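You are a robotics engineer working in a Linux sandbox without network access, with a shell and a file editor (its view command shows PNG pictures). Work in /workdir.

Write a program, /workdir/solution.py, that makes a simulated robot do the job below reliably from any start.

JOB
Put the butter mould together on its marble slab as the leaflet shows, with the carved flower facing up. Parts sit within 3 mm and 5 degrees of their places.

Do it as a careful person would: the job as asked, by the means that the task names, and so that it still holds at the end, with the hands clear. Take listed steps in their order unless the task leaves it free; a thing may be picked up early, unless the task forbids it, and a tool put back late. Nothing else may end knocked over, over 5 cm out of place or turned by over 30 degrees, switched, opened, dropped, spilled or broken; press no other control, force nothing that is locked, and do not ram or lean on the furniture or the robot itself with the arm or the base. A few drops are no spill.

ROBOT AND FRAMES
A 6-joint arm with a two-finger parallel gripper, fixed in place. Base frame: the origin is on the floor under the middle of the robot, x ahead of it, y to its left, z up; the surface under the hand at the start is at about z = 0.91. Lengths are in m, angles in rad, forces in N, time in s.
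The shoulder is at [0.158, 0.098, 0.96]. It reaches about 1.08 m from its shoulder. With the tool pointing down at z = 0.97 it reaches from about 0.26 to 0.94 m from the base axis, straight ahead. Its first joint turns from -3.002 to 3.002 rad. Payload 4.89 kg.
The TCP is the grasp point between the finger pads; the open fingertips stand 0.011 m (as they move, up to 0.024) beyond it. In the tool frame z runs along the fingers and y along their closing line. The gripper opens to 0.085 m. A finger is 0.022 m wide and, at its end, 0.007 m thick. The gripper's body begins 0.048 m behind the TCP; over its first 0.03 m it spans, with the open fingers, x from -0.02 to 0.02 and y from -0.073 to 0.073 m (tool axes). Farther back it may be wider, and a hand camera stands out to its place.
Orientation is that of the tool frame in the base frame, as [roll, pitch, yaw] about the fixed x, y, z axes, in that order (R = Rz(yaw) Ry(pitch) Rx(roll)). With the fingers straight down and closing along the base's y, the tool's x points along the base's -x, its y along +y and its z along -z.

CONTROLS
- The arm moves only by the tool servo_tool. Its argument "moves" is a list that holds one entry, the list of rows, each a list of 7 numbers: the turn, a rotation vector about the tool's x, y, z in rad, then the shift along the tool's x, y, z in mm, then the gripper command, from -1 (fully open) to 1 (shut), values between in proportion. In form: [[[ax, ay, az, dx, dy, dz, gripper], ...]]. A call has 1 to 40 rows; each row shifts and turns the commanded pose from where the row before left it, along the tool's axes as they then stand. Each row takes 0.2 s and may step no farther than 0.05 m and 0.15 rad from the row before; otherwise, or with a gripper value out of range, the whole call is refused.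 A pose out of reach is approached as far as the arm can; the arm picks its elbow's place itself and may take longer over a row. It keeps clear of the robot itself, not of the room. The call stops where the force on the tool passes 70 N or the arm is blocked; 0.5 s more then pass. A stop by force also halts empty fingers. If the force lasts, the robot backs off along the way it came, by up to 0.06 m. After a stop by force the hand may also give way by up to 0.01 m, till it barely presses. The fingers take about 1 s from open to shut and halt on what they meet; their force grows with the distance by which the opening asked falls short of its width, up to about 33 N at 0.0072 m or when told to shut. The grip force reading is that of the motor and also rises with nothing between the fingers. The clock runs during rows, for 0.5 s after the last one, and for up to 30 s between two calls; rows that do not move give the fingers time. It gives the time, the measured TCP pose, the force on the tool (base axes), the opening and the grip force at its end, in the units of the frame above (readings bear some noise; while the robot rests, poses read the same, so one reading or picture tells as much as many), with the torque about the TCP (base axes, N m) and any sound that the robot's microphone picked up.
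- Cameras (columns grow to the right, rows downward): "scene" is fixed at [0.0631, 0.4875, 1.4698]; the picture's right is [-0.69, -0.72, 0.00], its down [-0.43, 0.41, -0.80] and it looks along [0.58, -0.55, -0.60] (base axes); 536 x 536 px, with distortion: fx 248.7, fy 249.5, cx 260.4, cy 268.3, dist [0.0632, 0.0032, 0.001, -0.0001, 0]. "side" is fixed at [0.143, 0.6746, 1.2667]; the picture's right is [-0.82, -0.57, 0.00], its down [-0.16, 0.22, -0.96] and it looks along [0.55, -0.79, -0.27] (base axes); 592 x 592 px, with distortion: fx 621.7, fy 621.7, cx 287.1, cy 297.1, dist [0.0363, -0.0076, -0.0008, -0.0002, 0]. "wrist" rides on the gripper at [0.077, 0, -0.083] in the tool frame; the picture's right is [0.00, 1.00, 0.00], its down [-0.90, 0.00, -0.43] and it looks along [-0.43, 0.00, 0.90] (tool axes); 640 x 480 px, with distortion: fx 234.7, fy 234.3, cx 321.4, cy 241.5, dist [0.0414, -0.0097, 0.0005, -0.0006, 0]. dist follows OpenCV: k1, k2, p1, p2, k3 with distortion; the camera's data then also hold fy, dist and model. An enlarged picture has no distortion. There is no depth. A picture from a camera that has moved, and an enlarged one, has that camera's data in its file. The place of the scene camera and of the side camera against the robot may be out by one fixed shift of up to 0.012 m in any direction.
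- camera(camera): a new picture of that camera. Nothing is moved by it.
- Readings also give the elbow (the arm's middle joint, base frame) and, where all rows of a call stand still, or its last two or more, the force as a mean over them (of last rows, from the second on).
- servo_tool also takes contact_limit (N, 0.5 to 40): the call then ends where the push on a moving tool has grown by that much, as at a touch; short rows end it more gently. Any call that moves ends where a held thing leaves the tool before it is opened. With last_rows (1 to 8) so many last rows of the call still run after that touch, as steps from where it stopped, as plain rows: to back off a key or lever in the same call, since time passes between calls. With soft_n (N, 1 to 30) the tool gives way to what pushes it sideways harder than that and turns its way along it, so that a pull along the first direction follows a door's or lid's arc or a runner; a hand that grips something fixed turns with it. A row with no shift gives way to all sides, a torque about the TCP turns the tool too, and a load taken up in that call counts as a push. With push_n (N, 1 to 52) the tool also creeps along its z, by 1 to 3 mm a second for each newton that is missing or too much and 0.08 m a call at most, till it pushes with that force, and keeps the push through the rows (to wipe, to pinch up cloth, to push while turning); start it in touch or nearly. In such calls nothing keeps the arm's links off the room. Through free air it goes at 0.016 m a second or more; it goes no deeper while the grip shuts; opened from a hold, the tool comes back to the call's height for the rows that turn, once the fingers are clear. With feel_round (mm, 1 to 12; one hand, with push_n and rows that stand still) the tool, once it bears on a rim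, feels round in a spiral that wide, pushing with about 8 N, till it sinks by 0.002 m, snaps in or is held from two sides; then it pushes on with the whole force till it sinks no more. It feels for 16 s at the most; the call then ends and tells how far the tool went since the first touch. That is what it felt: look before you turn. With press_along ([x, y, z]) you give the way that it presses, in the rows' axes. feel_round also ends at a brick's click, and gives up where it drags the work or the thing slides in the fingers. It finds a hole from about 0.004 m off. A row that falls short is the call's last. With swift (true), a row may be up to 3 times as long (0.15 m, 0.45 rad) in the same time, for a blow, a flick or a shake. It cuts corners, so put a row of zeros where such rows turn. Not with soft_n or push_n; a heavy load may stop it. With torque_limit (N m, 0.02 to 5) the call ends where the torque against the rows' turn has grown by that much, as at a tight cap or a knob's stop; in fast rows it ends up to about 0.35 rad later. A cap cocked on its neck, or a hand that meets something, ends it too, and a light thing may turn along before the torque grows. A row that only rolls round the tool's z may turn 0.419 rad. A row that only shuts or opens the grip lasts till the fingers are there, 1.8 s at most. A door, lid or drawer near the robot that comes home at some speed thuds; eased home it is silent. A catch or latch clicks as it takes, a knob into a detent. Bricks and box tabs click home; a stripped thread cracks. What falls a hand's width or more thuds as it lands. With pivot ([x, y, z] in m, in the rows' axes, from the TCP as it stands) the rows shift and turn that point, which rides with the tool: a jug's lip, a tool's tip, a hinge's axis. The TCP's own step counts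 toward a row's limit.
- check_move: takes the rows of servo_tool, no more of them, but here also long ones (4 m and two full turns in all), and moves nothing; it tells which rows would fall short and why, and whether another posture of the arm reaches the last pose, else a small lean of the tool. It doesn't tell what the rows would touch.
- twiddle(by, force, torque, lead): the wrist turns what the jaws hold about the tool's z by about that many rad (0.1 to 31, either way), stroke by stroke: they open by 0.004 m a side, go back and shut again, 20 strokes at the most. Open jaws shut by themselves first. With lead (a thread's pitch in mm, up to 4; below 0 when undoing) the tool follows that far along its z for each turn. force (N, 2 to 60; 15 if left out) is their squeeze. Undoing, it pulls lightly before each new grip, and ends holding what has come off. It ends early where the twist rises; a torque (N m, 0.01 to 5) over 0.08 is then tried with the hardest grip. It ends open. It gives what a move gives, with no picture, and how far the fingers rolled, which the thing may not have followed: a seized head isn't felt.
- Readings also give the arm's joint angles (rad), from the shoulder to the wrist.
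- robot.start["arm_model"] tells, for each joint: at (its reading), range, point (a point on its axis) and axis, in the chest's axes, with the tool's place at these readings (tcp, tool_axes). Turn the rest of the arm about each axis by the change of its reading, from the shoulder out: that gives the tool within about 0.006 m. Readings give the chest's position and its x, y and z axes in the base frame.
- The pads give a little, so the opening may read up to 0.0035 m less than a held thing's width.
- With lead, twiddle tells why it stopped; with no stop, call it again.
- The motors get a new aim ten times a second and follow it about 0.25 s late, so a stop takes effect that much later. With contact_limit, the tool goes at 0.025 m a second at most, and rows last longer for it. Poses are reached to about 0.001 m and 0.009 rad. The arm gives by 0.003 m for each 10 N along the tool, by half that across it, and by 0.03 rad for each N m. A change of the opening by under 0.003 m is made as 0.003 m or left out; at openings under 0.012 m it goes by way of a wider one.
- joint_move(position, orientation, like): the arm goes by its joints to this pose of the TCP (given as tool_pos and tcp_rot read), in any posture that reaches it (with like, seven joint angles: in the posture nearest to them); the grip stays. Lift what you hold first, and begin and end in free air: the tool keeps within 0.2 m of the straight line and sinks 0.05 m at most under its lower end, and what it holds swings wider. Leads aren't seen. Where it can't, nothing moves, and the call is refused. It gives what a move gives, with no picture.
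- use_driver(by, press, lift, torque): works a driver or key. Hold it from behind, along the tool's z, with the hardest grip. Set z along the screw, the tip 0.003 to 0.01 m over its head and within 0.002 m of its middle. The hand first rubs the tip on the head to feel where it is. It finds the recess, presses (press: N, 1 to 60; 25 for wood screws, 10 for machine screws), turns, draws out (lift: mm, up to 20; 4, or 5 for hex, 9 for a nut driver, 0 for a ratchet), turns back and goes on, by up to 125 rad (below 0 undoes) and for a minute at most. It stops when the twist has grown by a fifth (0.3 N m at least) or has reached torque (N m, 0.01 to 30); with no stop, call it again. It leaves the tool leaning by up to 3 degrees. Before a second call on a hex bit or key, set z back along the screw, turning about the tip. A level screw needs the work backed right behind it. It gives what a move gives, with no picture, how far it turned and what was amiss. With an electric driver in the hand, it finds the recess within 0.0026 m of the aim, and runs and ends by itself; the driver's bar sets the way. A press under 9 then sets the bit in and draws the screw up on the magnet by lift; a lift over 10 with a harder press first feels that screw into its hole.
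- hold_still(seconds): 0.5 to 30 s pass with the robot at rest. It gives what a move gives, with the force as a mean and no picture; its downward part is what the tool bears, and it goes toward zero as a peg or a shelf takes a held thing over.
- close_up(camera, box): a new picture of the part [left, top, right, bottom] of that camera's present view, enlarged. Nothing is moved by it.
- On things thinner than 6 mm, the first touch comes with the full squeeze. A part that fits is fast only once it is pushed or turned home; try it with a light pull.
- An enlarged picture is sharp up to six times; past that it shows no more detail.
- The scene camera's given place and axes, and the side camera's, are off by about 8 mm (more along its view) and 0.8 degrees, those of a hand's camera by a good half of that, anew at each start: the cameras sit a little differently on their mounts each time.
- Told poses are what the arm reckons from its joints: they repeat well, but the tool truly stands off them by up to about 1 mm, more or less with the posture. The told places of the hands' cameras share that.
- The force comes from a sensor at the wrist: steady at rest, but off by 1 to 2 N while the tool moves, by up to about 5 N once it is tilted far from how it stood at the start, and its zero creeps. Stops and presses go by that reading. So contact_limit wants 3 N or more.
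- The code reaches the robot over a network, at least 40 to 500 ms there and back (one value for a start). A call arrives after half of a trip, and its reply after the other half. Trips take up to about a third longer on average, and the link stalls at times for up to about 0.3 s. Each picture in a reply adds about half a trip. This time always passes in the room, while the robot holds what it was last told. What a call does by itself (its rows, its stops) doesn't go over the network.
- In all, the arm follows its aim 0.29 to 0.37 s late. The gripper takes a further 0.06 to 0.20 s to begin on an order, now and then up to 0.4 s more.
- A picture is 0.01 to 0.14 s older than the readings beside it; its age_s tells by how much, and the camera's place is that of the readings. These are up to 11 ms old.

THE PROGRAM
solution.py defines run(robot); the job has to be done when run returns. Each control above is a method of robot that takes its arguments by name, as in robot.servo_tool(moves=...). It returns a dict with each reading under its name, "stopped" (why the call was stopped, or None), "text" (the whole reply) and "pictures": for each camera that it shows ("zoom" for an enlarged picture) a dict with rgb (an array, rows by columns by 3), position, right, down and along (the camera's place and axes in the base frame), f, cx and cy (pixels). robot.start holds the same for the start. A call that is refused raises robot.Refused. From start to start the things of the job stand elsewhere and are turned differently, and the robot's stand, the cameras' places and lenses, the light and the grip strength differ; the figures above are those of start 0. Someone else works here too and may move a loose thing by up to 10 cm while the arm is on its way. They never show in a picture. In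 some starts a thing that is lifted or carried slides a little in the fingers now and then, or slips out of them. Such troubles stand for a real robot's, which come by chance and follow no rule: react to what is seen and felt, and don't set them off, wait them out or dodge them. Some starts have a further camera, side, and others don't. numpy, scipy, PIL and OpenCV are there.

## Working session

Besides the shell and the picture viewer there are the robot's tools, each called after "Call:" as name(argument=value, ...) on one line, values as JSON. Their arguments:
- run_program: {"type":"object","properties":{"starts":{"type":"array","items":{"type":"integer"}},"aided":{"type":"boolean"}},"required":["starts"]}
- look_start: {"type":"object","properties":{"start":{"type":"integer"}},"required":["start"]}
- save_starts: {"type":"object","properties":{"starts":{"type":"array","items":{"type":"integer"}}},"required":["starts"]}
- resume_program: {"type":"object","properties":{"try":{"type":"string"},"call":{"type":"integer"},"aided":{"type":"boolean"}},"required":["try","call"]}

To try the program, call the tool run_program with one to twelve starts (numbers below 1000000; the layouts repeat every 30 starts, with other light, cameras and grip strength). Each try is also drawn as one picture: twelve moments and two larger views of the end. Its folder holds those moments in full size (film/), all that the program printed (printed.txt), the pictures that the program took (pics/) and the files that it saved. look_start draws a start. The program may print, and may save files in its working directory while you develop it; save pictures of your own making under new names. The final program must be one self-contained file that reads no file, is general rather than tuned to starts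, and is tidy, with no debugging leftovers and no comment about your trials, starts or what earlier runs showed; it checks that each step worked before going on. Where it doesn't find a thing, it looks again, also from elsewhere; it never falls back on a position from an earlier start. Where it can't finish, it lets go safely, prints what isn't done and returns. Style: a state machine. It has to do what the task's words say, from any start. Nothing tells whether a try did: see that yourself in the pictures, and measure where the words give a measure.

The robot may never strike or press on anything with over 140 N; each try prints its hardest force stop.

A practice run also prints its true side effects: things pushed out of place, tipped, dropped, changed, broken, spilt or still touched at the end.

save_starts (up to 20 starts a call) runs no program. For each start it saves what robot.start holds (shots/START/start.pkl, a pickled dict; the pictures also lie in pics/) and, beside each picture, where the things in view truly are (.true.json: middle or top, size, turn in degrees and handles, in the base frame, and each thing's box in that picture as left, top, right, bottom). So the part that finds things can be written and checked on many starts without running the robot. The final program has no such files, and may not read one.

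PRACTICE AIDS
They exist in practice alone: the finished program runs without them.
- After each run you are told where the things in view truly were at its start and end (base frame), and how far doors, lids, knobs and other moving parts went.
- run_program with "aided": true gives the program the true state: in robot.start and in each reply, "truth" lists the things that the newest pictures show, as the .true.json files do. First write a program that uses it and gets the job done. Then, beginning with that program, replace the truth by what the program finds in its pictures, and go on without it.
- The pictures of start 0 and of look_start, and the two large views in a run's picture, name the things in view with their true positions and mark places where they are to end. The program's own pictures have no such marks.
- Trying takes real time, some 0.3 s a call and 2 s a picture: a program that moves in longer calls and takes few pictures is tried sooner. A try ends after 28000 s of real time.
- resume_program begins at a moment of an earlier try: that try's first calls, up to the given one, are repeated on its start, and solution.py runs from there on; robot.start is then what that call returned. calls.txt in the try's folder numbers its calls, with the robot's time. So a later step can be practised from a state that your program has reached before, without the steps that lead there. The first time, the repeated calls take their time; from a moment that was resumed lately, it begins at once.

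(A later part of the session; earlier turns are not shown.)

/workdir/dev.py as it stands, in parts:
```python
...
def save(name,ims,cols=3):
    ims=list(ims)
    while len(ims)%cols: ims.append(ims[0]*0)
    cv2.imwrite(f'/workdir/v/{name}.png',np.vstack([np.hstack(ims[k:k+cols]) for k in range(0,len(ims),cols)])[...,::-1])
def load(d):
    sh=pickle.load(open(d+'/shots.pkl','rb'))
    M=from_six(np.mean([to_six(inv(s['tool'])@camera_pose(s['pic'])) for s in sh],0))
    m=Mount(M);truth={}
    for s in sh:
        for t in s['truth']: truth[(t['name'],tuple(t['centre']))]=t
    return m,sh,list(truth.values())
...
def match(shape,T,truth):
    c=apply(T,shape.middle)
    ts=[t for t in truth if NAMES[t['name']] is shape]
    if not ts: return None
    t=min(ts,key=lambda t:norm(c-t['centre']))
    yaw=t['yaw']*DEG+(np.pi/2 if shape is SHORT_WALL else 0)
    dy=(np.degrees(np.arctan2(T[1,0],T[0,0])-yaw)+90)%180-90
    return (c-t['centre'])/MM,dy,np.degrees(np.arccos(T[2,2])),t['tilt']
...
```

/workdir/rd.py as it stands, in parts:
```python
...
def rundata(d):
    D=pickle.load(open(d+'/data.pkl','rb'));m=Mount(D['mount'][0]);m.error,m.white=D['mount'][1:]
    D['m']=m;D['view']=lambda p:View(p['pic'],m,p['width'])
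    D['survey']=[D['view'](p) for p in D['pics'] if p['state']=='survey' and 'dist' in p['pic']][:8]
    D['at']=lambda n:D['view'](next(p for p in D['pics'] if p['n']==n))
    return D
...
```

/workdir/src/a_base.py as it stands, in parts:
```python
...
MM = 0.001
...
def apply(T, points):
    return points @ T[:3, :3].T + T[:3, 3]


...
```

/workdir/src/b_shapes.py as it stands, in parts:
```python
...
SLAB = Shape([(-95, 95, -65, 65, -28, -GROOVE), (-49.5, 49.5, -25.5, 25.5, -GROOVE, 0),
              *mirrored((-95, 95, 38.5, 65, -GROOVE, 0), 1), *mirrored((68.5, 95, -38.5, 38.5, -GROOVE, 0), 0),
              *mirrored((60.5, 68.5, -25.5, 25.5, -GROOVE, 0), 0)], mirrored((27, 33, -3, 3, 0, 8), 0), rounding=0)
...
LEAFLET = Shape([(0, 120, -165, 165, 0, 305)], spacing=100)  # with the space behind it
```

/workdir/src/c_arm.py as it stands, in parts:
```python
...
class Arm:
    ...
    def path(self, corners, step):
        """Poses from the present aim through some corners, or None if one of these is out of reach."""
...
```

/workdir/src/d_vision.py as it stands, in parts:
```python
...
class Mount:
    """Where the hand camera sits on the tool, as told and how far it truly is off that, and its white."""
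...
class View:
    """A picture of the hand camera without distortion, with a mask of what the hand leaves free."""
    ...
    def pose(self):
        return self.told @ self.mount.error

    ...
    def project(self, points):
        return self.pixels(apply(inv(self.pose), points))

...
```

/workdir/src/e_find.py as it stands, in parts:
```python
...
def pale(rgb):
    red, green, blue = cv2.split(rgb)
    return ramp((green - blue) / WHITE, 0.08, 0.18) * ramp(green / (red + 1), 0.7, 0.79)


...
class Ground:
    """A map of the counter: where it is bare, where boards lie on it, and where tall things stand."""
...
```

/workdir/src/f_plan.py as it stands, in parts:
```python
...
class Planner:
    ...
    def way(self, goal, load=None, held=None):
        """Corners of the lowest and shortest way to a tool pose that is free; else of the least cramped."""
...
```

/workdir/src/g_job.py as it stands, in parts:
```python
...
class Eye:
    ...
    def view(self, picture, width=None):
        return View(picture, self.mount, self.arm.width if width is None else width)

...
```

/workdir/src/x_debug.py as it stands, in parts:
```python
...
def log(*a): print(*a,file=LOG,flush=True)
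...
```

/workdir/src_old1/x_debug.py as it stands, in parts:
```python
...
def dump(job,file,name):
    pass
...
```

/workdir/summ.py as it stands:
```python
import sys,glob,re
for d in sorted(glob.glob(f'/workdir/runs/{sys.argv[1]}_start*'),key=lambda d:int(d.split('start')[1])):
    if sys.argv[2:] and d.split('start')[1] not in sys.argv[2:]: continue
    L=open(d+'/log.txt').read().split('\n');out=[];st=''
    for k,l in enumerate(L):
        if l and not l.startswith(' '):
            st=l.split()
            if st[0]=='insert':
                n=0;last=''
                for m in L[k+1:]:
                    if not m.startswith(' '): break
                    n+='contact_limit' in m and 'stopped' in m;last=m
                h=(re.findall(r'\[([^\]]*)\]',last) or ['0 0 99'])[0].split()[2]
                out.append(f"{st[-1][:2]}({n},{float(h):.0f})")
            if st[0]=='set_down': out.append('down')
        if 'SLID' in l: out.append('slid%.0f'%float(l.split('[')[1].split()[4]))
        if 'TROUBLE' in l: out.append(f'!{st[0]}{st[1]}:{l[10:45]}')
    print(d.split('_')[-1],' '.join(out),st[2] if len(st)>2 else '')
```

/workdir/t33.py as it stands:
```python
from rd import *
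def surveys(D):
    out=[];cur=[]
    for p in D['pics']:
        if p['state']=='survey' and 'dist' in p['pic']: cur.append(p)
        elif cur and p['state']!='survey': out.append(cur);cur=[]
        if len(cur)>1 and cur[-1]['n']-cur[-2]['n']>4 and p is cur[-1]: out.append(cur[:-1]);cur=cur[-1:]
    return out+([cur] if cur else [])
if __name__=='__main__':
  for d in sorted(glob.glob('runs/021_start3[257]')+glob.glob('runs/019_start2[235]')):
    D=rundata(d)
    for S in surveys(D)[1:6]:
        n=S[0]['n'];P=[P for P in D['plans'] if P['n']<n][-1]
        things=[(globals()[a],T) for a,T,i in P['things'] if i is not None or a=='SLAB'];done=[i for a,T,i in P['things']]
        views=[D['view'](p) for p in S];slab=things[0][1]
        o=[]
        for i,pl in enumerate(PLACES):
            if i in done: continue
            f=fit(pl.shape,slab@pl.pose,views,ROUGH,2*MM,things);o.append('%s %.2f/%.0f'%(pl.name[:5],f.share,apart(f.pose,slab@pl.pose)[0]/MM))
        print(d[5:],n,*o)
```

Call:
run_program(starts=[58,59,44,46,47,48])

```text
start 58: the program ran to its end; ended at 1367 s after 510 calls; force stops 0; side effects: none; picture: runs/022_start58/film.png
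truly, at the start (base frame, m): marble slab middle [0.487, -0.201, 0.928], turned -21.0 degrees; long mould wall middle [0.767, -0.11, 0.953], turned -90.0 degrees; short mould wall middle [0.805, 0.06, 0.953], turned -90.0 degrees; long mould wall middle [0.635, -0.095, 0.943], turned -98.0 degrees; short mould wall middle [0.805, 0.0, 0.953], turned -90.0 degrees; carved flower block middle [0.513, 0.336, 0.929], turned -87.0 degrees; mould collar middle [0.558, 0.071, 0.926], turned -161.0 degrees; butter presser middle [0.595, 0.34, 0.962], turned -87.0 degrees; butter print board middle [0.559, 0.241, 0.915], turned -87.0 degrees
truly, at the end (base frame, m): marble slab middle [0.487, -0.201, 0.928], turned -21.0 degrees; long mould wall middle [0.499, -0.169, 0.959], turned 159.0 degrees; short mould wall middle [0.539, -0.221, 0.959], turned -21.0 degrees; long mould wall middle [0.475, -0.234, 0.959], turned -21.0 degrees; short mould wall middle [0.436, -0.182, 0.959], turned 159.0 degrees; carved flower block middle [0.487, -0.202, 0.947], turned -21.0 degrees; mould collar middle [0.488, -0.201, 0.984], turned 159.0 degrees; butter presser middle [0.38, 0.348, 0.93], turned 0.0 degrees; bread bin lid middle [0.81, -0.36, 1.119], turned 90.0 degrees; butter mould leaflet middle [1.016, -0.051, 1.043], turned -93.0 degrees; bread bin middle [0.81, -0.36, 1.002], turned 90.0 degrees; butter wall board middle [0.805, -0.05, 0.921], turned -90.0 degrees; spice jar middle [0.91, 0.141, 0.983], turned 0.0 degrees; spice jar middle [0.861, 0.161, 0.983], turned -45.0 degrees; spice jar middle [0.959, 0.161, 0.983], turned 45.0 degrees; spice jar middle [0.841, 0.21, 0.983], turned -90.0 degrees
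truly, parts that move: spice carousel turntable turns from 0 (shut) to 360 (open) degrees: 0 at the start, 0 to 0 on the way, 0 at the end; toaster browning dial turns from 0 (shut) to 250 (open) degrees: 100 at the start, 100 to 100 on the way, 100 at the end
line_up: staged
take: the part is no longer where it was seen
line_up: staged
choose: the presser is not in sight
choose: the presser is not in sight
inspect: the part is no longer where it was seen
choose: the presser is not in sight
inspect: the part is no longer where it was seen
choose: the presser is not in sight
choose: the presser is not in sight
inspect: the part is no longer where it was seen
inspect: the part is no longer where it was seen
choose: the presser is not in sight
choose: the presser is not in sight
Not done: the presser is not in its place.
troubles 14 cpu 273

start 59: the program ran to its end; ended at 669 s after 248 calls; force stops 0; side effects: none; picture: runs/022_start59/film.png
truly, at the start (base frame, m): marble slab middle [0.519, -0.165, 0.928], turned -41.0 degrees; long mould wall middle [0.72, -0.164, 0.943], turned 82.0 degrees; short mould wall middle [0.805, 0.01, 0.953], turned -90.0 degrees; long mould wall middle [0.843, -0.16, 0.953], turned 90.0 degrees; short mould wall middle [0.805, -0.05, 0.953], turned -90.0 degrees; carved flower block middle [0.576, 0.253, 0.929], turned -94.0 degrees; mould collar middle [0.562, 0.087, 0.928], turned -118.0 degrees; butter presser middle [0.658, 0.246, 0.962], turned -94.0 degrees; butter print board middle [0.609, 0.153, 0.915], turned -94.0 degrees
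truly, at the end (base frame, m): marble slab middle [0.519, -0.165, 0.928], turned -41.0 degrees; long mould wall middle [0.543, -0.139, 0.959], turned 139.0 degrees; short mould wall middle [0.561, -0.202, 0.959], turned -41.0 degrees; long mould wall middle [0.497, -0.191, 0.959], turned -41.0 degrees; short mould wall middle [0.478, -0.129, 0.959], turned 139.0 degrees; carved flower block middle [0.519, -0.165, 0.947], turned -41.0 degrees; mould collar middle [0.519, -0.165, 0.984], turned -41.0 degrees; butter presser middle [0.32, 0.059, 0.93], turned -75.0 degrees; butter print board middle [0.609, 0.153, 0.915], turned -94.0 degrees
truly, parts that move: spice carousel turntable turns from 0 (shut) to 360 (open) degrees: 0 at the start, 0 to 0 on the way, 0 at the end
line_up: staged
line_up: the arm was stopped on its way
Not done: the presser is not in its place.
troubles 2 cpu 119

start 44: the program ran to its end; ended at 1929 s after 801 calls; force stops 0; side effects: none; picture: runs/022_start44/film.png
truly, at the start (base frame, m): marble slab middle [0.581, -0.109, 0.928], turned 5.0 degrees; long mould wall middle [0.824, 0.0, 0.953], turned -79.0 degrees; short mould wall middle [0.885, 0.046, 0.953], turned -88.0 degrees; long mould wall middle [0.928, -0.123, 0.953], turned 92.0 degrees; short mould wall middle [0.887, -0.014, 0.953], turned -88.0 degrees; carved flower block middle [0.661, 0.343, 0.929], turned -96.0 degrees; mould collar middle [0.699, 0.146, 0.928], turned -62.0 degrees; butter presser middle [0.742, 0.334, 0.962], turned -96.0 degrees
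truly, at the end (base frame, m): marble slab middle [0.581, -0.109, 0.928], turned 5.0 degrees; long mould wall middle [0.577, -0.074, 0.959], turned -175.0 degrees; short mould wall middle [0.526, -0.115, 0.959], turned -175.0 degrees; long mould wall middle [0.583, -0.143, 0.959], turned 5.0 degrees; short mould wall middle [0.635, -0.105, 0.959], turned 5.0 degrees; carved flower block middle [0.58, -0.109, 0.947], turned -175.0 degrees; mould collar middle [0.5, 0.18, 0.991], turned 90.0 degrees; butter presser middle [0.742, 0.334, 0.962], turned -96.0 degrees; butter print board middle [0.691, 0.243, 0.915], turned -96.0 degrees
truly, parts that move: spice carousel turntable turns from 0 (shut) to 360 (open) degrees: 0 at the start, 0 to 0 on the way, 0 at the end; toaster browning dial turns from 0 (shut) to 250 (open) degrees: 100 at the start, 100 to 100 on the way, 100 at the end
line_up: staged
line_up: staged
set_down: something lies on the free spot
set_down: something lies on the free spot
set_down: something lies on the free spot
set_down: something lies on the free spot
set_down: something lies on the free spot
plan: no grip leaves room for the hand
plan: no grip leaves room for the hand
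set_down: something lies on the free spot
set_down: something lies on the free spot
plan: no grip leaves room for the hand
plan: no grip leaves room for the hand
plan: no grip leaves room for the hand
Not done: the collar is not in its place.
Not done: the presser is not in its place.
troubles 14 cpu 174

start 46: the program ran to its end; ended at 1506 s after 578 calls; force stops 0; side effects: none; picture: runs/022_start46/film.png
truly, at the start (base frame, m): marble slab middle [0.562, -0.25, 0.928], turned -179.0 degrees; long mould wall middle [0.656, -0.093, 0.943], turned 149.0 degrees; short mould wall middle [0.809, 0.07, 0.953], turned -81.0 degrees; long mould wall middle [0.872, -0.092, 0.953], turned 99.0 degrees; short mould wall middle [0.818, 0.011, 0.953], turned -81.0 degrees; carved flower block middle [0.511, 0.297, 0.929], turned -95.0 degrees; mould collar middle [0.417, 0.135, 0.924], turned -119.0 degrees; butter presser middle [0.592, 0.29, 0.962], turned -95.0 degrees; butter print board middle [0.543, 0.197, 0.915], turned -95.0 degrees
truly, at the end (base frame, m): marble slab middle [0.562, -0.25, 0.928], turned -179.0 degrees; long mould wall middle [0.562, -0.216, 0.959], turned -179.0 degrees; short mould wall middle [0.508, -0.251, 0.959], turned -179.0 degrees; long mould wall middle [0.563, -0.285, 0.959], turned 1.0 degrees; short mould wall middle [0.618, -0.249, 0.959], turned 1.0 degrees; carved flower block middle [0.562, -0.25, 0.947], turned 2.0 degrees; mould collar middle [0.562, -0.251, 0.984], turned -179.0 degrees; butter presser middle [0.566, -0.239, 1.019], turned 13.0 degrees; spice jar middle [0.891, 0.21, 0.983], turned -90.0 degrees; spice jar middle [0.911, 0.161, 0.983], turned -45.0 degrees;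 spice jar middle [0.911, 0.259, 0.983], turned -135.0 degrees; butter print board middle [0.543, 0.197, 0.915], turned -95.0 degrees; spice jar middle [0.96, 0.141, 0.983], turned 0.0 degrees; spice jar middle [0.96, 0.279, 0.983], turned -180.0 degrees; spice carousel turntable middle [0.96, 0.21, 0.936], turned to 0.0 degrees (shut 0.0, open 360.0); spice jar middle [1.009, 0.161, 0.983], turned 45.0 degrees
truly, parts that move: spice carousel turntable turns from 0 (shut) to 360 (open) degrees: 0 at the start, 0 to 0 on the way, 0 at the end
line_up: staged
inspect: the part is no longer where it was seen
take: the part is no longer where it was seen
check: the collar does not sit in its place
line_up: staged
choose: the presser is not in sight
inspect: the part is no longer where it was seen
inspect: the part is no longer where it was seen
choose: the presser is not in sight
choose: the presser is not in sight
inspect: the part is no longer where it was seen
inspect: the part is no longer where it was seen
choose: the presser is not in sight
inspect: the part is no longer where it was seen
Not done: the presser is not in its place.
troubles 14 cpu 273

start 47: the program ran to its end; ended at 983 s after 341 calls; force stops 0; side effects: none; picture: runs/022_start47/film.png
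truly, at the start (base frame, m): marble slab middle [0.582, -0.267, 0.928], turned 108.0 degrees; long mould wall middle [0.703, -0.061, 0.943], turned 99.0 degrees; short mould wall middle [0.855, 0.01, 0.953], turned -90.0 degrees; long mould wall middle [0.858, -0.142, 0.953], turned 82.0 degrees; short mould wall middle [0.855, -0.05, 0.953], turned -90.0 degrees; carved flower block middle [0.609, 0.272, 0.929], turned -80.0 degrees; mould collar middle [0.513, -0.072, 0.918], turned 11.0 degrees; butter presser middle [0.69, 0.286, 0.962], turned -80.0 degrees
truly, at the end (base frame, m): marble slab middle [0.582, -0.267, 0.928], turned 108.0 degrees; long mould wall middle [0.549, -0.278, 0.959], turned -72.0 degrees; short mould wall middle [0.599, -0.319, 0.959], turned -72.0 degrees; long mould wall middle [0.615, -0.257, 0.959], turned 108.0 degrees; short mould wall middle [0.564, -0.215, 0.959], turned 108.0 degrees; carved flower block middle [0.582, -0.268, 0.947], turned -72.0 degrees; mould collar middle [0.582, -0.267, 0.984], turned 108.0 degrees; butter presser middle [0.582, -0.267, 0.998], turned -72.0 degrees; bread bin lid middle [0.86, -0.41, 1.119], turned 90.0 degrees; dog treat middle [0.639, -0.614, 0.928], turned -90.0 degrees; dog treat middle [0.587, -0.641, 0.928], turned -90.0 degrees; bread bin middle [0.86, -0.41, 1.002], turned 90.0 degrees; yellow cone middle [0.753, -0.611, 0.945], turned -90.0 degrees; dog treat middle [0.691, -0.641, 0.928], turned -90.0 degrees; dog treat middle [0.639, -0.668, 0.928], turned -90.0 degrees; dog treat middle [0.587, -0.695, 0.928], turned -90.0 degrees
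truly, parts that move: spice carousel turntable turns from 0 (shut) to 360 (open) degrees: 0 at the start, 0 to 0 on the way, 0 at the end; toaster lever slides from 0 (shut) to 76 (open) mm: -0 at the start, -0 to -0 on the way, -0 at the end; toaster browning dial turns from 0 (shut) to 250 (open) degrees: 100 at the start, 100 to 100 on the way, 100 at the end
line_up: staged
line_up: staged
troubles 2 cpu 136

start 48: the program ran to its end; ended at 837 s after 332 calls; force stops 0; side effects: none; picture: runs/022_start48/film.png
truly, at the start (base frame, m): marble slab middle [0.605, -0.113, 0.928], turned -110.0 degrees; long mould wall middle [0.728, 0.11, 0.943], turned -73.0 degrees; short mould wall middle [0.855, 0.11, 0.953], turned -90.0 degrees; long mould wall middle [0.893, -0.06, 0.953], turned 90.0 degrees; short mould wall middle [0.855, 0.05, 0.953], turned -90.0 degrees; carved flower block middle [0.504, 0.365, 0.929], turned -77.0 degrees; mould collar middle [0.501, 0.133, 0.925], turned 6.0 degrees; butter presser middle [0.584, 0.384, 0.962], turned -77.0 degrees; butter print board middle [0.567, 0.281, 0.915], turned -77.0 degrees
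truly, at the end (base frame, m): marble slab middle [0.605, -0.113, 0.928], turned -110.0 degrees; long mould wall middle [0.573, -0.102, 0.959], turned -110.0 degrees; short mould wall middle [0.587, -0.165, 0.959], turned 70.0 degrees; long mould wall middle [0.638, -0.126, 0.959], turned 70.0 degrees; short mould wall middle [0.624, -0.062, 0.959], turned -110.0 degrees; carved flower block middle [0.605, -0.113, 0.947], turned -110.0 degrees; mould collar middle [0.605, -0.114, 0.984], turned 70.0 degrees; butter presser middle [0.606, -0.113, 0.998], turned 69.0 degrees; butter print board middle [0.567, 0.281, 0.915], turned -77.0 degrees; butter wall board middle [0.855, 0.0, 0.921], turned -90.0 degrees
truly, parts that move: spice carousel turntable turns from 0 (shut) to 360 (open) degrees: 0 at the start, 0 to 0 on the way, 0 at the end
line_up: staged
choose: the short wall is not in sight
line_up: staged
troubles 3 cpu 152
```

```bash
cd /workdir && cat > brief.sh <<'E'
#!/bin/bash
# brief.sh RUN_DIR FROM_PATTERN [lines]
sed -n "/$2/,\$p" runs/$1/log.txt | grep -v "^    #.*  F\|^    #.*} \[\|^recover\|^choose\|^release\|^    fit\|^carry\|^insert\|^    #[0-9]* t[0-9]* [0-9]*  \[" | sed 's/(.SLAB.[^)]*),\? \?//; s/\.0\([],]\)/\1/g' | cut -c1-200 | head -${3:-60}
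E
chmod +x brief.sh; python3 summ.py 022 | cut -c1-420; echo; ./brief.sh 022_start44 "STAGE 5" 24; echo; ./brief.sh 022_start59 "STAGE 6" 10;  echo; ./brief.sh 022_start58 "STAGE 6" 100 | grep found; echo;  ./brief.sh 022_start46 "STAGE 6" 100 | grep found
```

```text
start44 BL(1,1) LO(1,0) slid3 LO(4,42) LO(10,42) LO(6,1) SH(1,0) SH(1,0) down slid0 !set_down#290:something lies on the free spot down slid-0 !set_down#296:something lies on the free spot down !set_down#302:something lies on the free spot down slid0 !set_down#308:something lies on the free spot down !set_down#315:something lies on the free spot down slid0 down down down !plan#390:no grip leaves room for the hand down
start46 BL(4,20) BL(2,4) LO(2,0) LO(1,0) SH(1,0) !inspect#189:the part is no longer where it was  down SH(1,1) !take#263:the part is no longer where it was  CO(1,13) !check#311:the collar does not sit in its plac CO(0,12) !choose#397:the presser is not in sight !inspect#417:the part is no longer where it was  !inspect#443:the part is no longer where it was  !choose#465:the presser is not in sight !choose#485:the pres
start47 BL(1,0) LO(3,1) down down LO(1,0) SH(1,0) SH(1,2) CO(0,12) PR(0,-0) t980
start48 BL(1,1) LO(1,0) LO(2,-0) SH(0,-1) !choose#170:the short wall is not in sight SH(0,0) CO(0,13) down PR(0,0) t834
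start58 BL(1,0) LO(1,1) LO(1,0) SH(2,1) SH(2,0) !take#208:the part is no longer where it was  CO(0,12) !choose#297:the presser is not in sight !choose#317:the presser is not in sight !inspect#335:the part is no longer where it was  !choose#359:the presser is not in sight !inspect#379:the part is no longer where it was  !choose#401:the presser is not in sight !choose#421:the presser is not in sight !inspect#441:the pa
start59 BL(1,1) LO(1,0) LO(1,0) SH(1,0) SH(2,0) CO(0,13) t666

STAGE 5 mould 10 14 8
survey #261 t671 COLLAR
   found [('PRESSER', [742, 334, 962], [0, 0, 1]), ('COLLAR', [588, -41, 968], [0, 1, 0])]
inspect #278 t712 COLLAR
    identify 0.98 [ 0.3   0.64 -0.08 -0.18 -0.07  0.13]
   pose [588.01 -40.99 969.  ] [0. 1. 0.] tilt 44.0
plan #282 t739 COLLAR
   grip [ 53.29  61.07   8.   -84.92  35.18 -35.18] 34 -> [454.34  85.66 991.   100.84 -41.77 100.84]
take #282 t739 COLLAR
set_down #290 t764 COLLAR
    SLID [-11.94   3.63   0.     0.     0.    -5.  ]
  TROUBLE something lies on the free spot
set_down #296 t780 COLLAR
    SLID [-2.61  1.67  0.01 -0.01 -0.   -2.  ]
  TROUBLE something lies on the free spot
set_down #302 t792 COLLAR
  TROUBLE something lies on the free spot
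set_down #308 t803 COLLAR
    SLID [-10.3    0.82   0.06  -0.01   0.    -1.  ]
  TROUBLE something lies on the free spot
set_down #315 t827 COLLAR
  TROUBLE something lies on the free spot
set_down #321 t841 COLLAR
    SLID [-11.52   2.01   0.03  -0.     0.01  -2.  ]

STAGE 6 lie 1 0 0
    #242 REACH [0.3641, 0.1396, 1.1042] [0.656, -0.347, 0, 2.276, 1.96, 2.613, 1.417] out of reach, approached as far as the arm can: row 33 (row 33: the arm would meet the robot's body; short by 0.00
    #243 REACH [0.3642, 0.1398, 1.105] [0.656, -0.349, 0, 2.272, 1.957, 2.613, 1.417] out of reach, approached as far as the arm can: row 1 (row 1: the arm would meet the robot's body; short by 0.005 
    #244 REACH [0.3642, 0.1398, 1.105] [0.656, -0.349, 0, 2.272, 1.957, 2.613, 1.417] out of reach, approached as far as the arm can: row 1 (row 1: the arm would meet the robot's body; short by 0.013 
let_go #244 t656 PRESSER
finish #246 t666 PRESSER
    #248 REACH [0.3639, 0.1406, 1.1051] [0.66, -0.347, 0, 2.272, 1.953, 2.615, 1.424] out of reach, approached as far as the arm can: row 2 (row 2: the arm would meet the robot's body; short by 0.033 

   found []
   found []
   found [('PRESSER', [852, 191, 1021], [-1, -0, -0])]
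   found []
   found [('PRESSER', [380, 320, 956], [0, 0, 1])]
   found []
   found []
   found [('PRESSER', [380, 321, 956], [0, 0, 1])]
   found [('PRESSER', [851, 191, 1021], [-1, -0, -0])]
   found []
   found []

   found []
   found [('PRESSER', [1090, 250, 992], [0, 0, 1])]
   found [('PRESSER', [899, 189, 1033], [1, 0, 0])]
   found []
   found []
   found [('PRESSER', [985, -112, 956], [0, 0, 1])]
   found [('PRESSER', [908, 182, 1021], [1, 0, 0])]
   found []
   found [('PRESSER', [902, 226, 1030], [1, 0, 0])]
```

```bash
cd /workdir && cat > t36.py <<'E'
from rd import *
from t33 import surveys
def case(d,after,k=0):
    D=rundata('runs/'+d);S=[S for S in surveys(D) if S[0]['n']>after][k]
    P=[P for P in D['plans'] if P['n']<S[0]['n']][-1]
    things=[(globals()[a],T) for a,T,i in P['things'] if i is not None or a=='SLAB']
    g=Ground.__new__(Ground);g.__dict__.update(P['ground'])
    return D,[D['view'](p) for p in S],things,g
def crops(views,c,r=45,s=160):
    out=[]
    for v in views:
        u=v.project(np.array(c));out.append(cv2.resize(cv2.getRectSubPix(np.clip(v.rgb*(0.4+0.6*v.free[...,None]),0,255).astype(np.uint8),(2*r,2*r),tuple(map(float,np.clip(u,-2000,2000)))),(s,s)))
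    return (out+[out[0]*0]*8)[:8]
if __name__=='__main__':
    ims=[]
    for d,a,c in(('022_start58',275,[.38,.348,.93]),('022_start46',375,[.566,-.239,1.019])):
        D,views,things,g=case(d,a);ims+=crops(views,c)
        ims+=crops([type('V',(),dict(rgb=np.dstack([pale(v.rgb)*255]*3),free=v.free,project=v.project)) for v in views],c)
    save('a',ims,8)
E
python3 t36.py
```

```text
(no output)
```

View /workdir/v/a.png

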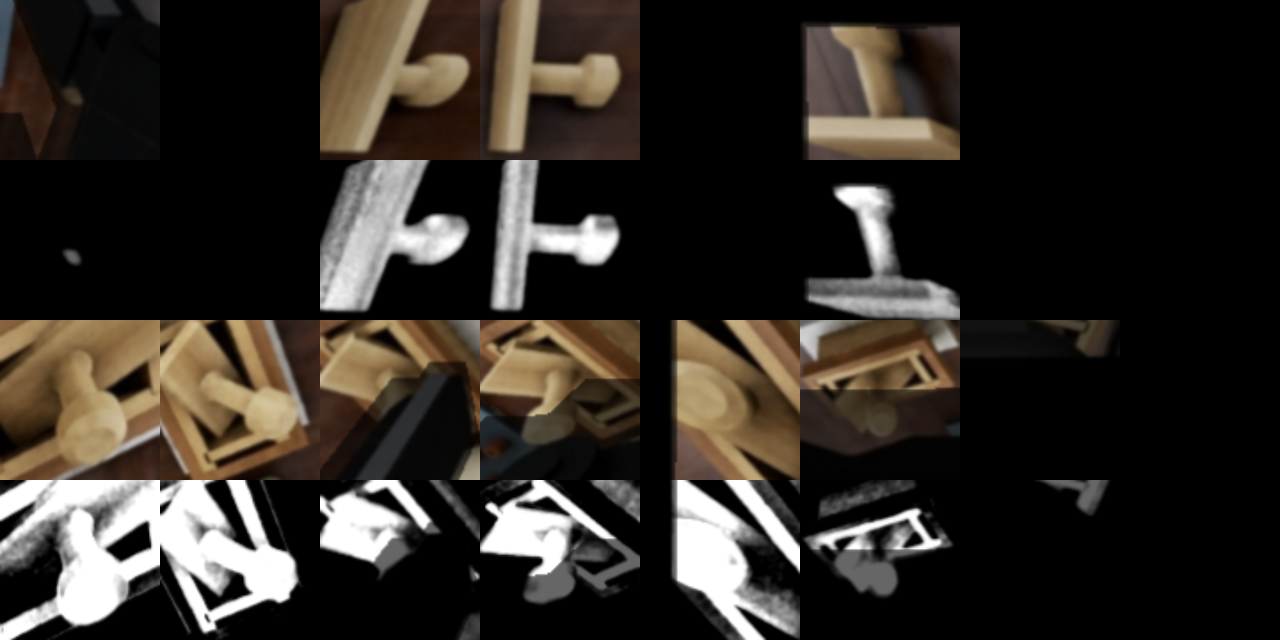

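```bash
cd /workdir && cat t_t.py | head -50; for s in 44 46 47 48 58 59; do echo == $s; grep -A9 "STAGE" runs/022_start$s/log.txt | grep "STAGE\|found\|pose\|identify\|^survey" | sed 's/(.SLAB.[^)]*),\? \?//; s/\.0\([],]\)/\1/g' | sed 's/.*\((.[A-Z_]*., \[[^]]*\], \[[^]]*\])\]\)$/   last \1/' | tr '\n' ' ' | cut -c1-520; echo; done
```

```text
from rd import *
def surveys(D):
    P=[p for p in D['pics'] if p['state']=='survey' and 'dist' in p['pic']];out=[];last=-99
    for p in P:
        if p['n']-last>3 or len(out[-1])==8: out.append([])
        out[-1].append(p);last=p['n']
    return out
def things_at(D,n):
    P=[P for P in D['plans'] if P['n']<=n][-1];return [(globals()[a],T) for k,(a,T,i) in enumerate(P['things']) if k!=P['part']]
def distinct(shape,cands,n):
    out=[]
    for sc,T in cands:
        if all(np.abs(shape.distance(apply(inv(U)@T,shape.skin[::9]))).max()>8*MM for _,U in out): out.append((sc,T))
        if len(out)==n: break
    return out
if __name__=='__main__':
  D=rundata(sys.argv[1]);shape=globals()[sys.argv[2]]
  for S in surveys(D):
    if not int(sys.argv[3])<=S[0]['n']<=int(sys.argv[4]): continue
    V=[D['view'](p) for p in S];oth=things_at(D,S[0]['n']);t=time.time()
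    c=distinct(shape,tumbled(shape,V,oth),6);print(S[0]['n'],len(V),'%.1fs'%(time.time()-t))
    for sc,T in c[:4]:
        f=fit(shape,T,V,ROUGH,8*MM,oth);print('   %.2f'%sc,apply(T,shape.middle)/MM,T[2,:3],'-> %.2f'%f.share,apply(f.pose,shape.middle)/MM,f.pose[2,:3])
== 44
STAGE 3 mould 0 -28 0 survey #169 t412 SHORT_WALL    last ('SHORT_WALL', [606, -108, 1025], [0, 0, 1])]     identify 0.84 [ 0.26 -0.07 -0.13 -0.   -0.   -0.51]    pose [ 606.48 -107.46 1024.5 ] [0. 0. 1.] tilt 0.0 STAGE 5 mould 10 14 8 survey #261 t671 COLLAR    last ('COLLAR', [588, -41, 968], [0, 1, 0])]     identify 0.98 [ 0.3   0.64 -0.08 -0.18 -0.07  0.13]    pose [588.01 -40.99 969.  ] [0. 1. 0.] tilt 44.0 

== 46
STAGE 4 mould 6 -22 25 survey #171 t400 SHORT_WALL    last ('SHORT_WALL', [932, 268, 1028], [-1, -0, -0])]     identify 0.21 [-3.45 -1.2  -1.03 -2.21  4.17 -8.17] STAGE 6 mould 8 12 14 survey #381 t949 PRESSER    found [] 

== 47
STAGE 2 mould -8 -9 6 survey #102 t283 LONG_WALL    last ('LONG_WALL', [662, -222, 928], [-0, -1, -0])]     identify 0.97 [-0.1  -0.62 -0.04 -0.33 -0.03  0.01]    pose [ 661.95 -221.59  928.63] [-0. -1. -0.] tilt 28.1 STAGE 5 mould -22 -5 -12 survey #268 t779 COLLAR    last ('COLLAR', [571, -249, 1001], [0, 0, 1])]     identify 0.93 [-0.45 -0.39  0.31  0.   -0.   -0.13]    pose [ 571.67 -249.49 1001.  ] [0. 0. 1.] tilt 0.0 

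== 48
STAGE 4 mould -5 -35 80 survey #152 t373 SHORT_WALL    last ('PRESSER', [586, 386, 961], [0, 0, 1])] STAGE 6 lie 0 0 0 survey #262 t667 PRESSER    last ('PRESSER', [491, 30, 931], [-0, -1, -0])]     identify 0.89 [-0.12  0.09 -0.14  0.72  0.2  -0.21]    pose [491.14  30.19 931.76] [-0. -1. -0.] tilt 7.1 

== 58
STAGE 0 mould 12 14 15 survey #47 t151 BLOCK    last ('BLOCK', [470, -214, 953], [-0, -0, -1])]     identify 0.97 [ 0.2  -0.51 -0.73  0.25 -0.2   0.18]    pose [ 470.67 -213.61  953.96] [0. 0. 1.] tilt 9.2 STAGE 6 lie 0 0 0 survey #279 t713 PRESSER    found [] 

== 59
STAGE 1 mould 5 -16 12 survey #72 t209 LONG_WALL    last ('LONG_WALL', [533, -155, 990], [0, 0, 1])]     identify 0.87 [-0.16 -0.37  0.87  0.    0.   -0.08]    pose [ 532.73 -155.71  990.74] [0. 0. 1.] tilt 0.0 STAGE 6 lie 1 0 0 
```

```bash
cd /workdir && cat > cases.py <<'E'
from rd import *
from t_t import surveys
import re,os
def build():
    C=[]
    for d in sorted(glob.glob('runs/01[789]_start*')+glob.glob('runs/02[1-9]_start*')):
        if not os.path.exists(d+'/data.pkl'): continue
        L=open(d+'/log.txt').read()
        if 'slipped' not in L and 'STAGE' not in L: continue
        D=rundata(d);marks=[]
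        n=0
        for l in L.split('\n'):
            m=re.match(r'[a-z_]+ #(\d+)',l)
            if m: n=int(m[1])
            if 'slipped' in l or 'STAGE' in l: marks.append(n)
        for n in marks:
            before=[P for P in D['plans'] if P['n']<=n][-1];name=before['things'][before['part']][0]
            after=[P for P in D['plans'] if P['n']>n and P['things'][P['part']][0]==name]
            truth=after[0]['things'][after[0]['part']][1] if after else None
            end=after[0]['n'] if after else 1e9
            for S in [S for S in surveys(D) if n<S[0]['n']<end][:3]:
                others=[(a,T) for k,(a,T,i) in enumerate(before['things']) if k!=before['part']]
                C.append(dict(d=d[5:],n=S[0]['n'],name=name,truth=truth,others=others,leaflet=before['ground'].get('leaflet'),room=before['ground']['room'],pics=S,mount=D['mount']))
    pickle.dump(C,open('cases.pkl','wb'));return C
def load_case(c):
    m=Mount(c['mount'][0]);m.error,m.white=c['mount'][1:]
    o=[(globals()[a],T) for a,T in c['others']]
    if c['leaflet'] is not None: o=[(LEAFLET,c['leaflet'])]+o
    return globals()[c['name']],[View(p['pic'],m,p['width']) for p in c['pics']],o
if __name__=='__main__':
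    for k,c in enumerate(build()):
        T=c['truth'];print(k,c['d'],c['n'],c['name'],None if T is None else ((apply(T,globals()[c['name']].middle)/MM).round(),T[2,:3].round(2)))
E
python3 cases.py | sed 's/array//g'
```

```text
0 017_start8 120 SHORT_WALL (([800., -43., 952.]), ([ 0., -0.,  1.]))
1 017_start8 149 SHORT_WALL (([799., -73., 936.]), ([ 0., -1., -0.]))
2 017_start9 66 LONG_WALL (([ 737., -109.,  941.]), ([-0.,  0.,  1.]))
3 018_start13 43 BLOCK (([616., 195., 928.]), ([-0., -0.,  1.]))
4 018_start13 144 LONG_WALL (([764., -42., 923.]), ([ 0.  , -0.94,  0.35]))
5 018_start13 286 SHORT_WALL (([ 773., -179.,  941.]), ([0., 0., 1.]))
6 018_start15 161 SHORT_WALL (([778.,  -2., 952.]), ([-0.,  0.,  1.]))
7 018_start21 252 COLLAR None
8 018_start21 272 COLLAR None
9 018_start21 294 COLLAR None
10 019_start22 97 LONG_WALL (([705.,  -7., 950.]), ([-0.1 ,  0.05,  0.99]))
11 019_start23 97 LONG_WALL (([799.,  10., 944.]), ([-0.,  0.,  1.]))
12 019_start23 241 PRESSER (([723., 194., 964.]), ([-0., -0.,  1.]))
13 019_start25 132 SHORT_WALL (([ 900., -113.,  953.]), ([-0.  ,  0.35,  0.94]))
14 019_start25 192 SHORT_WALL (([908., -44., 954.]), ([-0.,  0.,  1.]))
15 021_start32 178 SHORT_WALL (([ 928., -184.,  950.]), ([-0.  , -0.27,  0.96]))
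16 021_start32 202 SHORT_WALL (([ 928., -184.,  950.]), ([-0.  , -0.27,  0.96]))
17 021_start32 220 SHORT_WALL (([ 928., -184.,  950.]), ([-0.  , -0.27,  0.96]))
18 021_start35 45 BLOCK (([538., 269., 929.]), ([ 0., -0.,  1.]))
19 021_start35 77 BLOCK (([535., 247., 929.]), ([ 0., -0.,  1.]))
20 021_start37 73 LONG_WALL (([743., -39., 943.]), ([-0., -0.,  1.]))
21 021_start37 150 LONG_WALL (([578., -22., 944.]), ([-0.,  0.,  1.]))
22 021_start37 207 SHORT_WALL (([691., -71., 916.]), ([ 0.  , -0.99,  0.14]))
23 021_start37 514 COLLAR (([574., 120., 926.]), ([-0.05, -0.07,  1.  ]))
24 022_start44 174 SHORT_WALL (([ 606., -107., 1024.]), ([ 0., -0.,  1.]))
25 022_start44 266 COLLAR (([588., -41., 969.]), ([ 0.2 ,  0.72, -0.66]))
26 022_start46 175 SHORT_WALL (([ 526., -246., 1000.]), ([ 0.71, -0.11,  0.69]))
27 022_start46 198 SHORT_WALL (([ 526., -246., 1000.]), ([ 0.71, -0.11,  0.69]))
28 022_start46 385 PRESSER None
29 022_start46 403 PRESSER None
30 022_start46 429 PRESSER None
31 022_start47 107 LONG_WALL (([ 662., -222.,  929.]), ([-0.  , -0.88,  0.47]))
32 022_start47 272 COLLAR (([ 572., -249., 1001.]), ([-0.,  0.,  1.]))
33 022_start48 156 SHORT_WALL (([ 595., -129.,  990.]), ([-0.,  0.,  1.]))
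34 022_start48 176 SHORT_WALL (([ 595., -129.,  990.]), ([-0.,  0.,  1.]))
35 022_start48 266 PRESSER (([491.,  30., 932.]), ([ 0.  , -0.99, -0.12]))
36 022_start58 51 BLOCK (([ 471., -214.,  954.]), ([-0.04, -0.15,  0.99]))
37 022_start58 283 PRESSER None
38 022_start58 303 PRESSER None
39 022_start58 323 PRESSER None
40 022_start59 76 LONG_WALL (([ 533., -156.,  991.]), ([-0.,  0.,  1.]))
```

```bash
cd /workdir && cat > new_t.py <<'E'
class EdgeMap:
    """For each pixel of a view and each direction: how far off the nearest edge of a colour is that runs that way."""

    BINS = 12

    def __init__(self, view, colour, others):
        self.view, rgb = view, np.uint8(np.clip(view.rgb, 0, 255))
        self.colour = colour(view.rgb)
        known = np.zeros(view.free.shape, np.uint8)
        self.depth = np.where(view.free, 9.0, 0.0)
        eye = view.pose[:3, 3]
        for shape, T in others:
            for low, high in zip(shape.low, shape.high):
                pass
        slopes = [cv2.Sobel(view.rgb[..., 1], -1, *order) for order in ((1, 0), (0, 1))]
        edges = (cv2.Canny(*map(np.int16, slopes), 14, 28, L2gradient=True) > 0) & (view.free > 0)
        edges &= ndimage.maximum_filter(self.colour, 5) > 0.4
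        angles = np.arctan2(slopes[0], -slopes[1])
        self.distances = np.array([cv2.distanceTransform(np.uint8(~(edges & (np.abs(np.sin(angles - k * np.pi / self.BINS)) < 0.3))), cv2.DIST_L2, 3) for k in range(self.BINS)])
        self.edges = edges
E
cat > t37.py <<'E'
from cases import *
exec(open('new_t.py').read())
C=pickle.load(open('cases.pkl','rb'));ims=[]
for k,vs,c in((28,(0,1,3,5),[.566,-.239,1.0]),(26,(0,1,2,4),[.526,-.246,1.])):
    shape,views,others=load_case(C[k])
    for i in vs:
        v=views[i];e=EdgeMap(v,pale,others);im=np.clip(v.rgb,0,255).astype(np.uint8);im[e.edges]=(255,0,0)
        ims.append(cv2.resize(cv2.getRectSubPix(im,(160,160),tuple(map(float,v.project(np.array(c))))),(320,320),interpolation=0))
save('a',ims,4)
E
python3 t37.py
```

```text
(no output)
```

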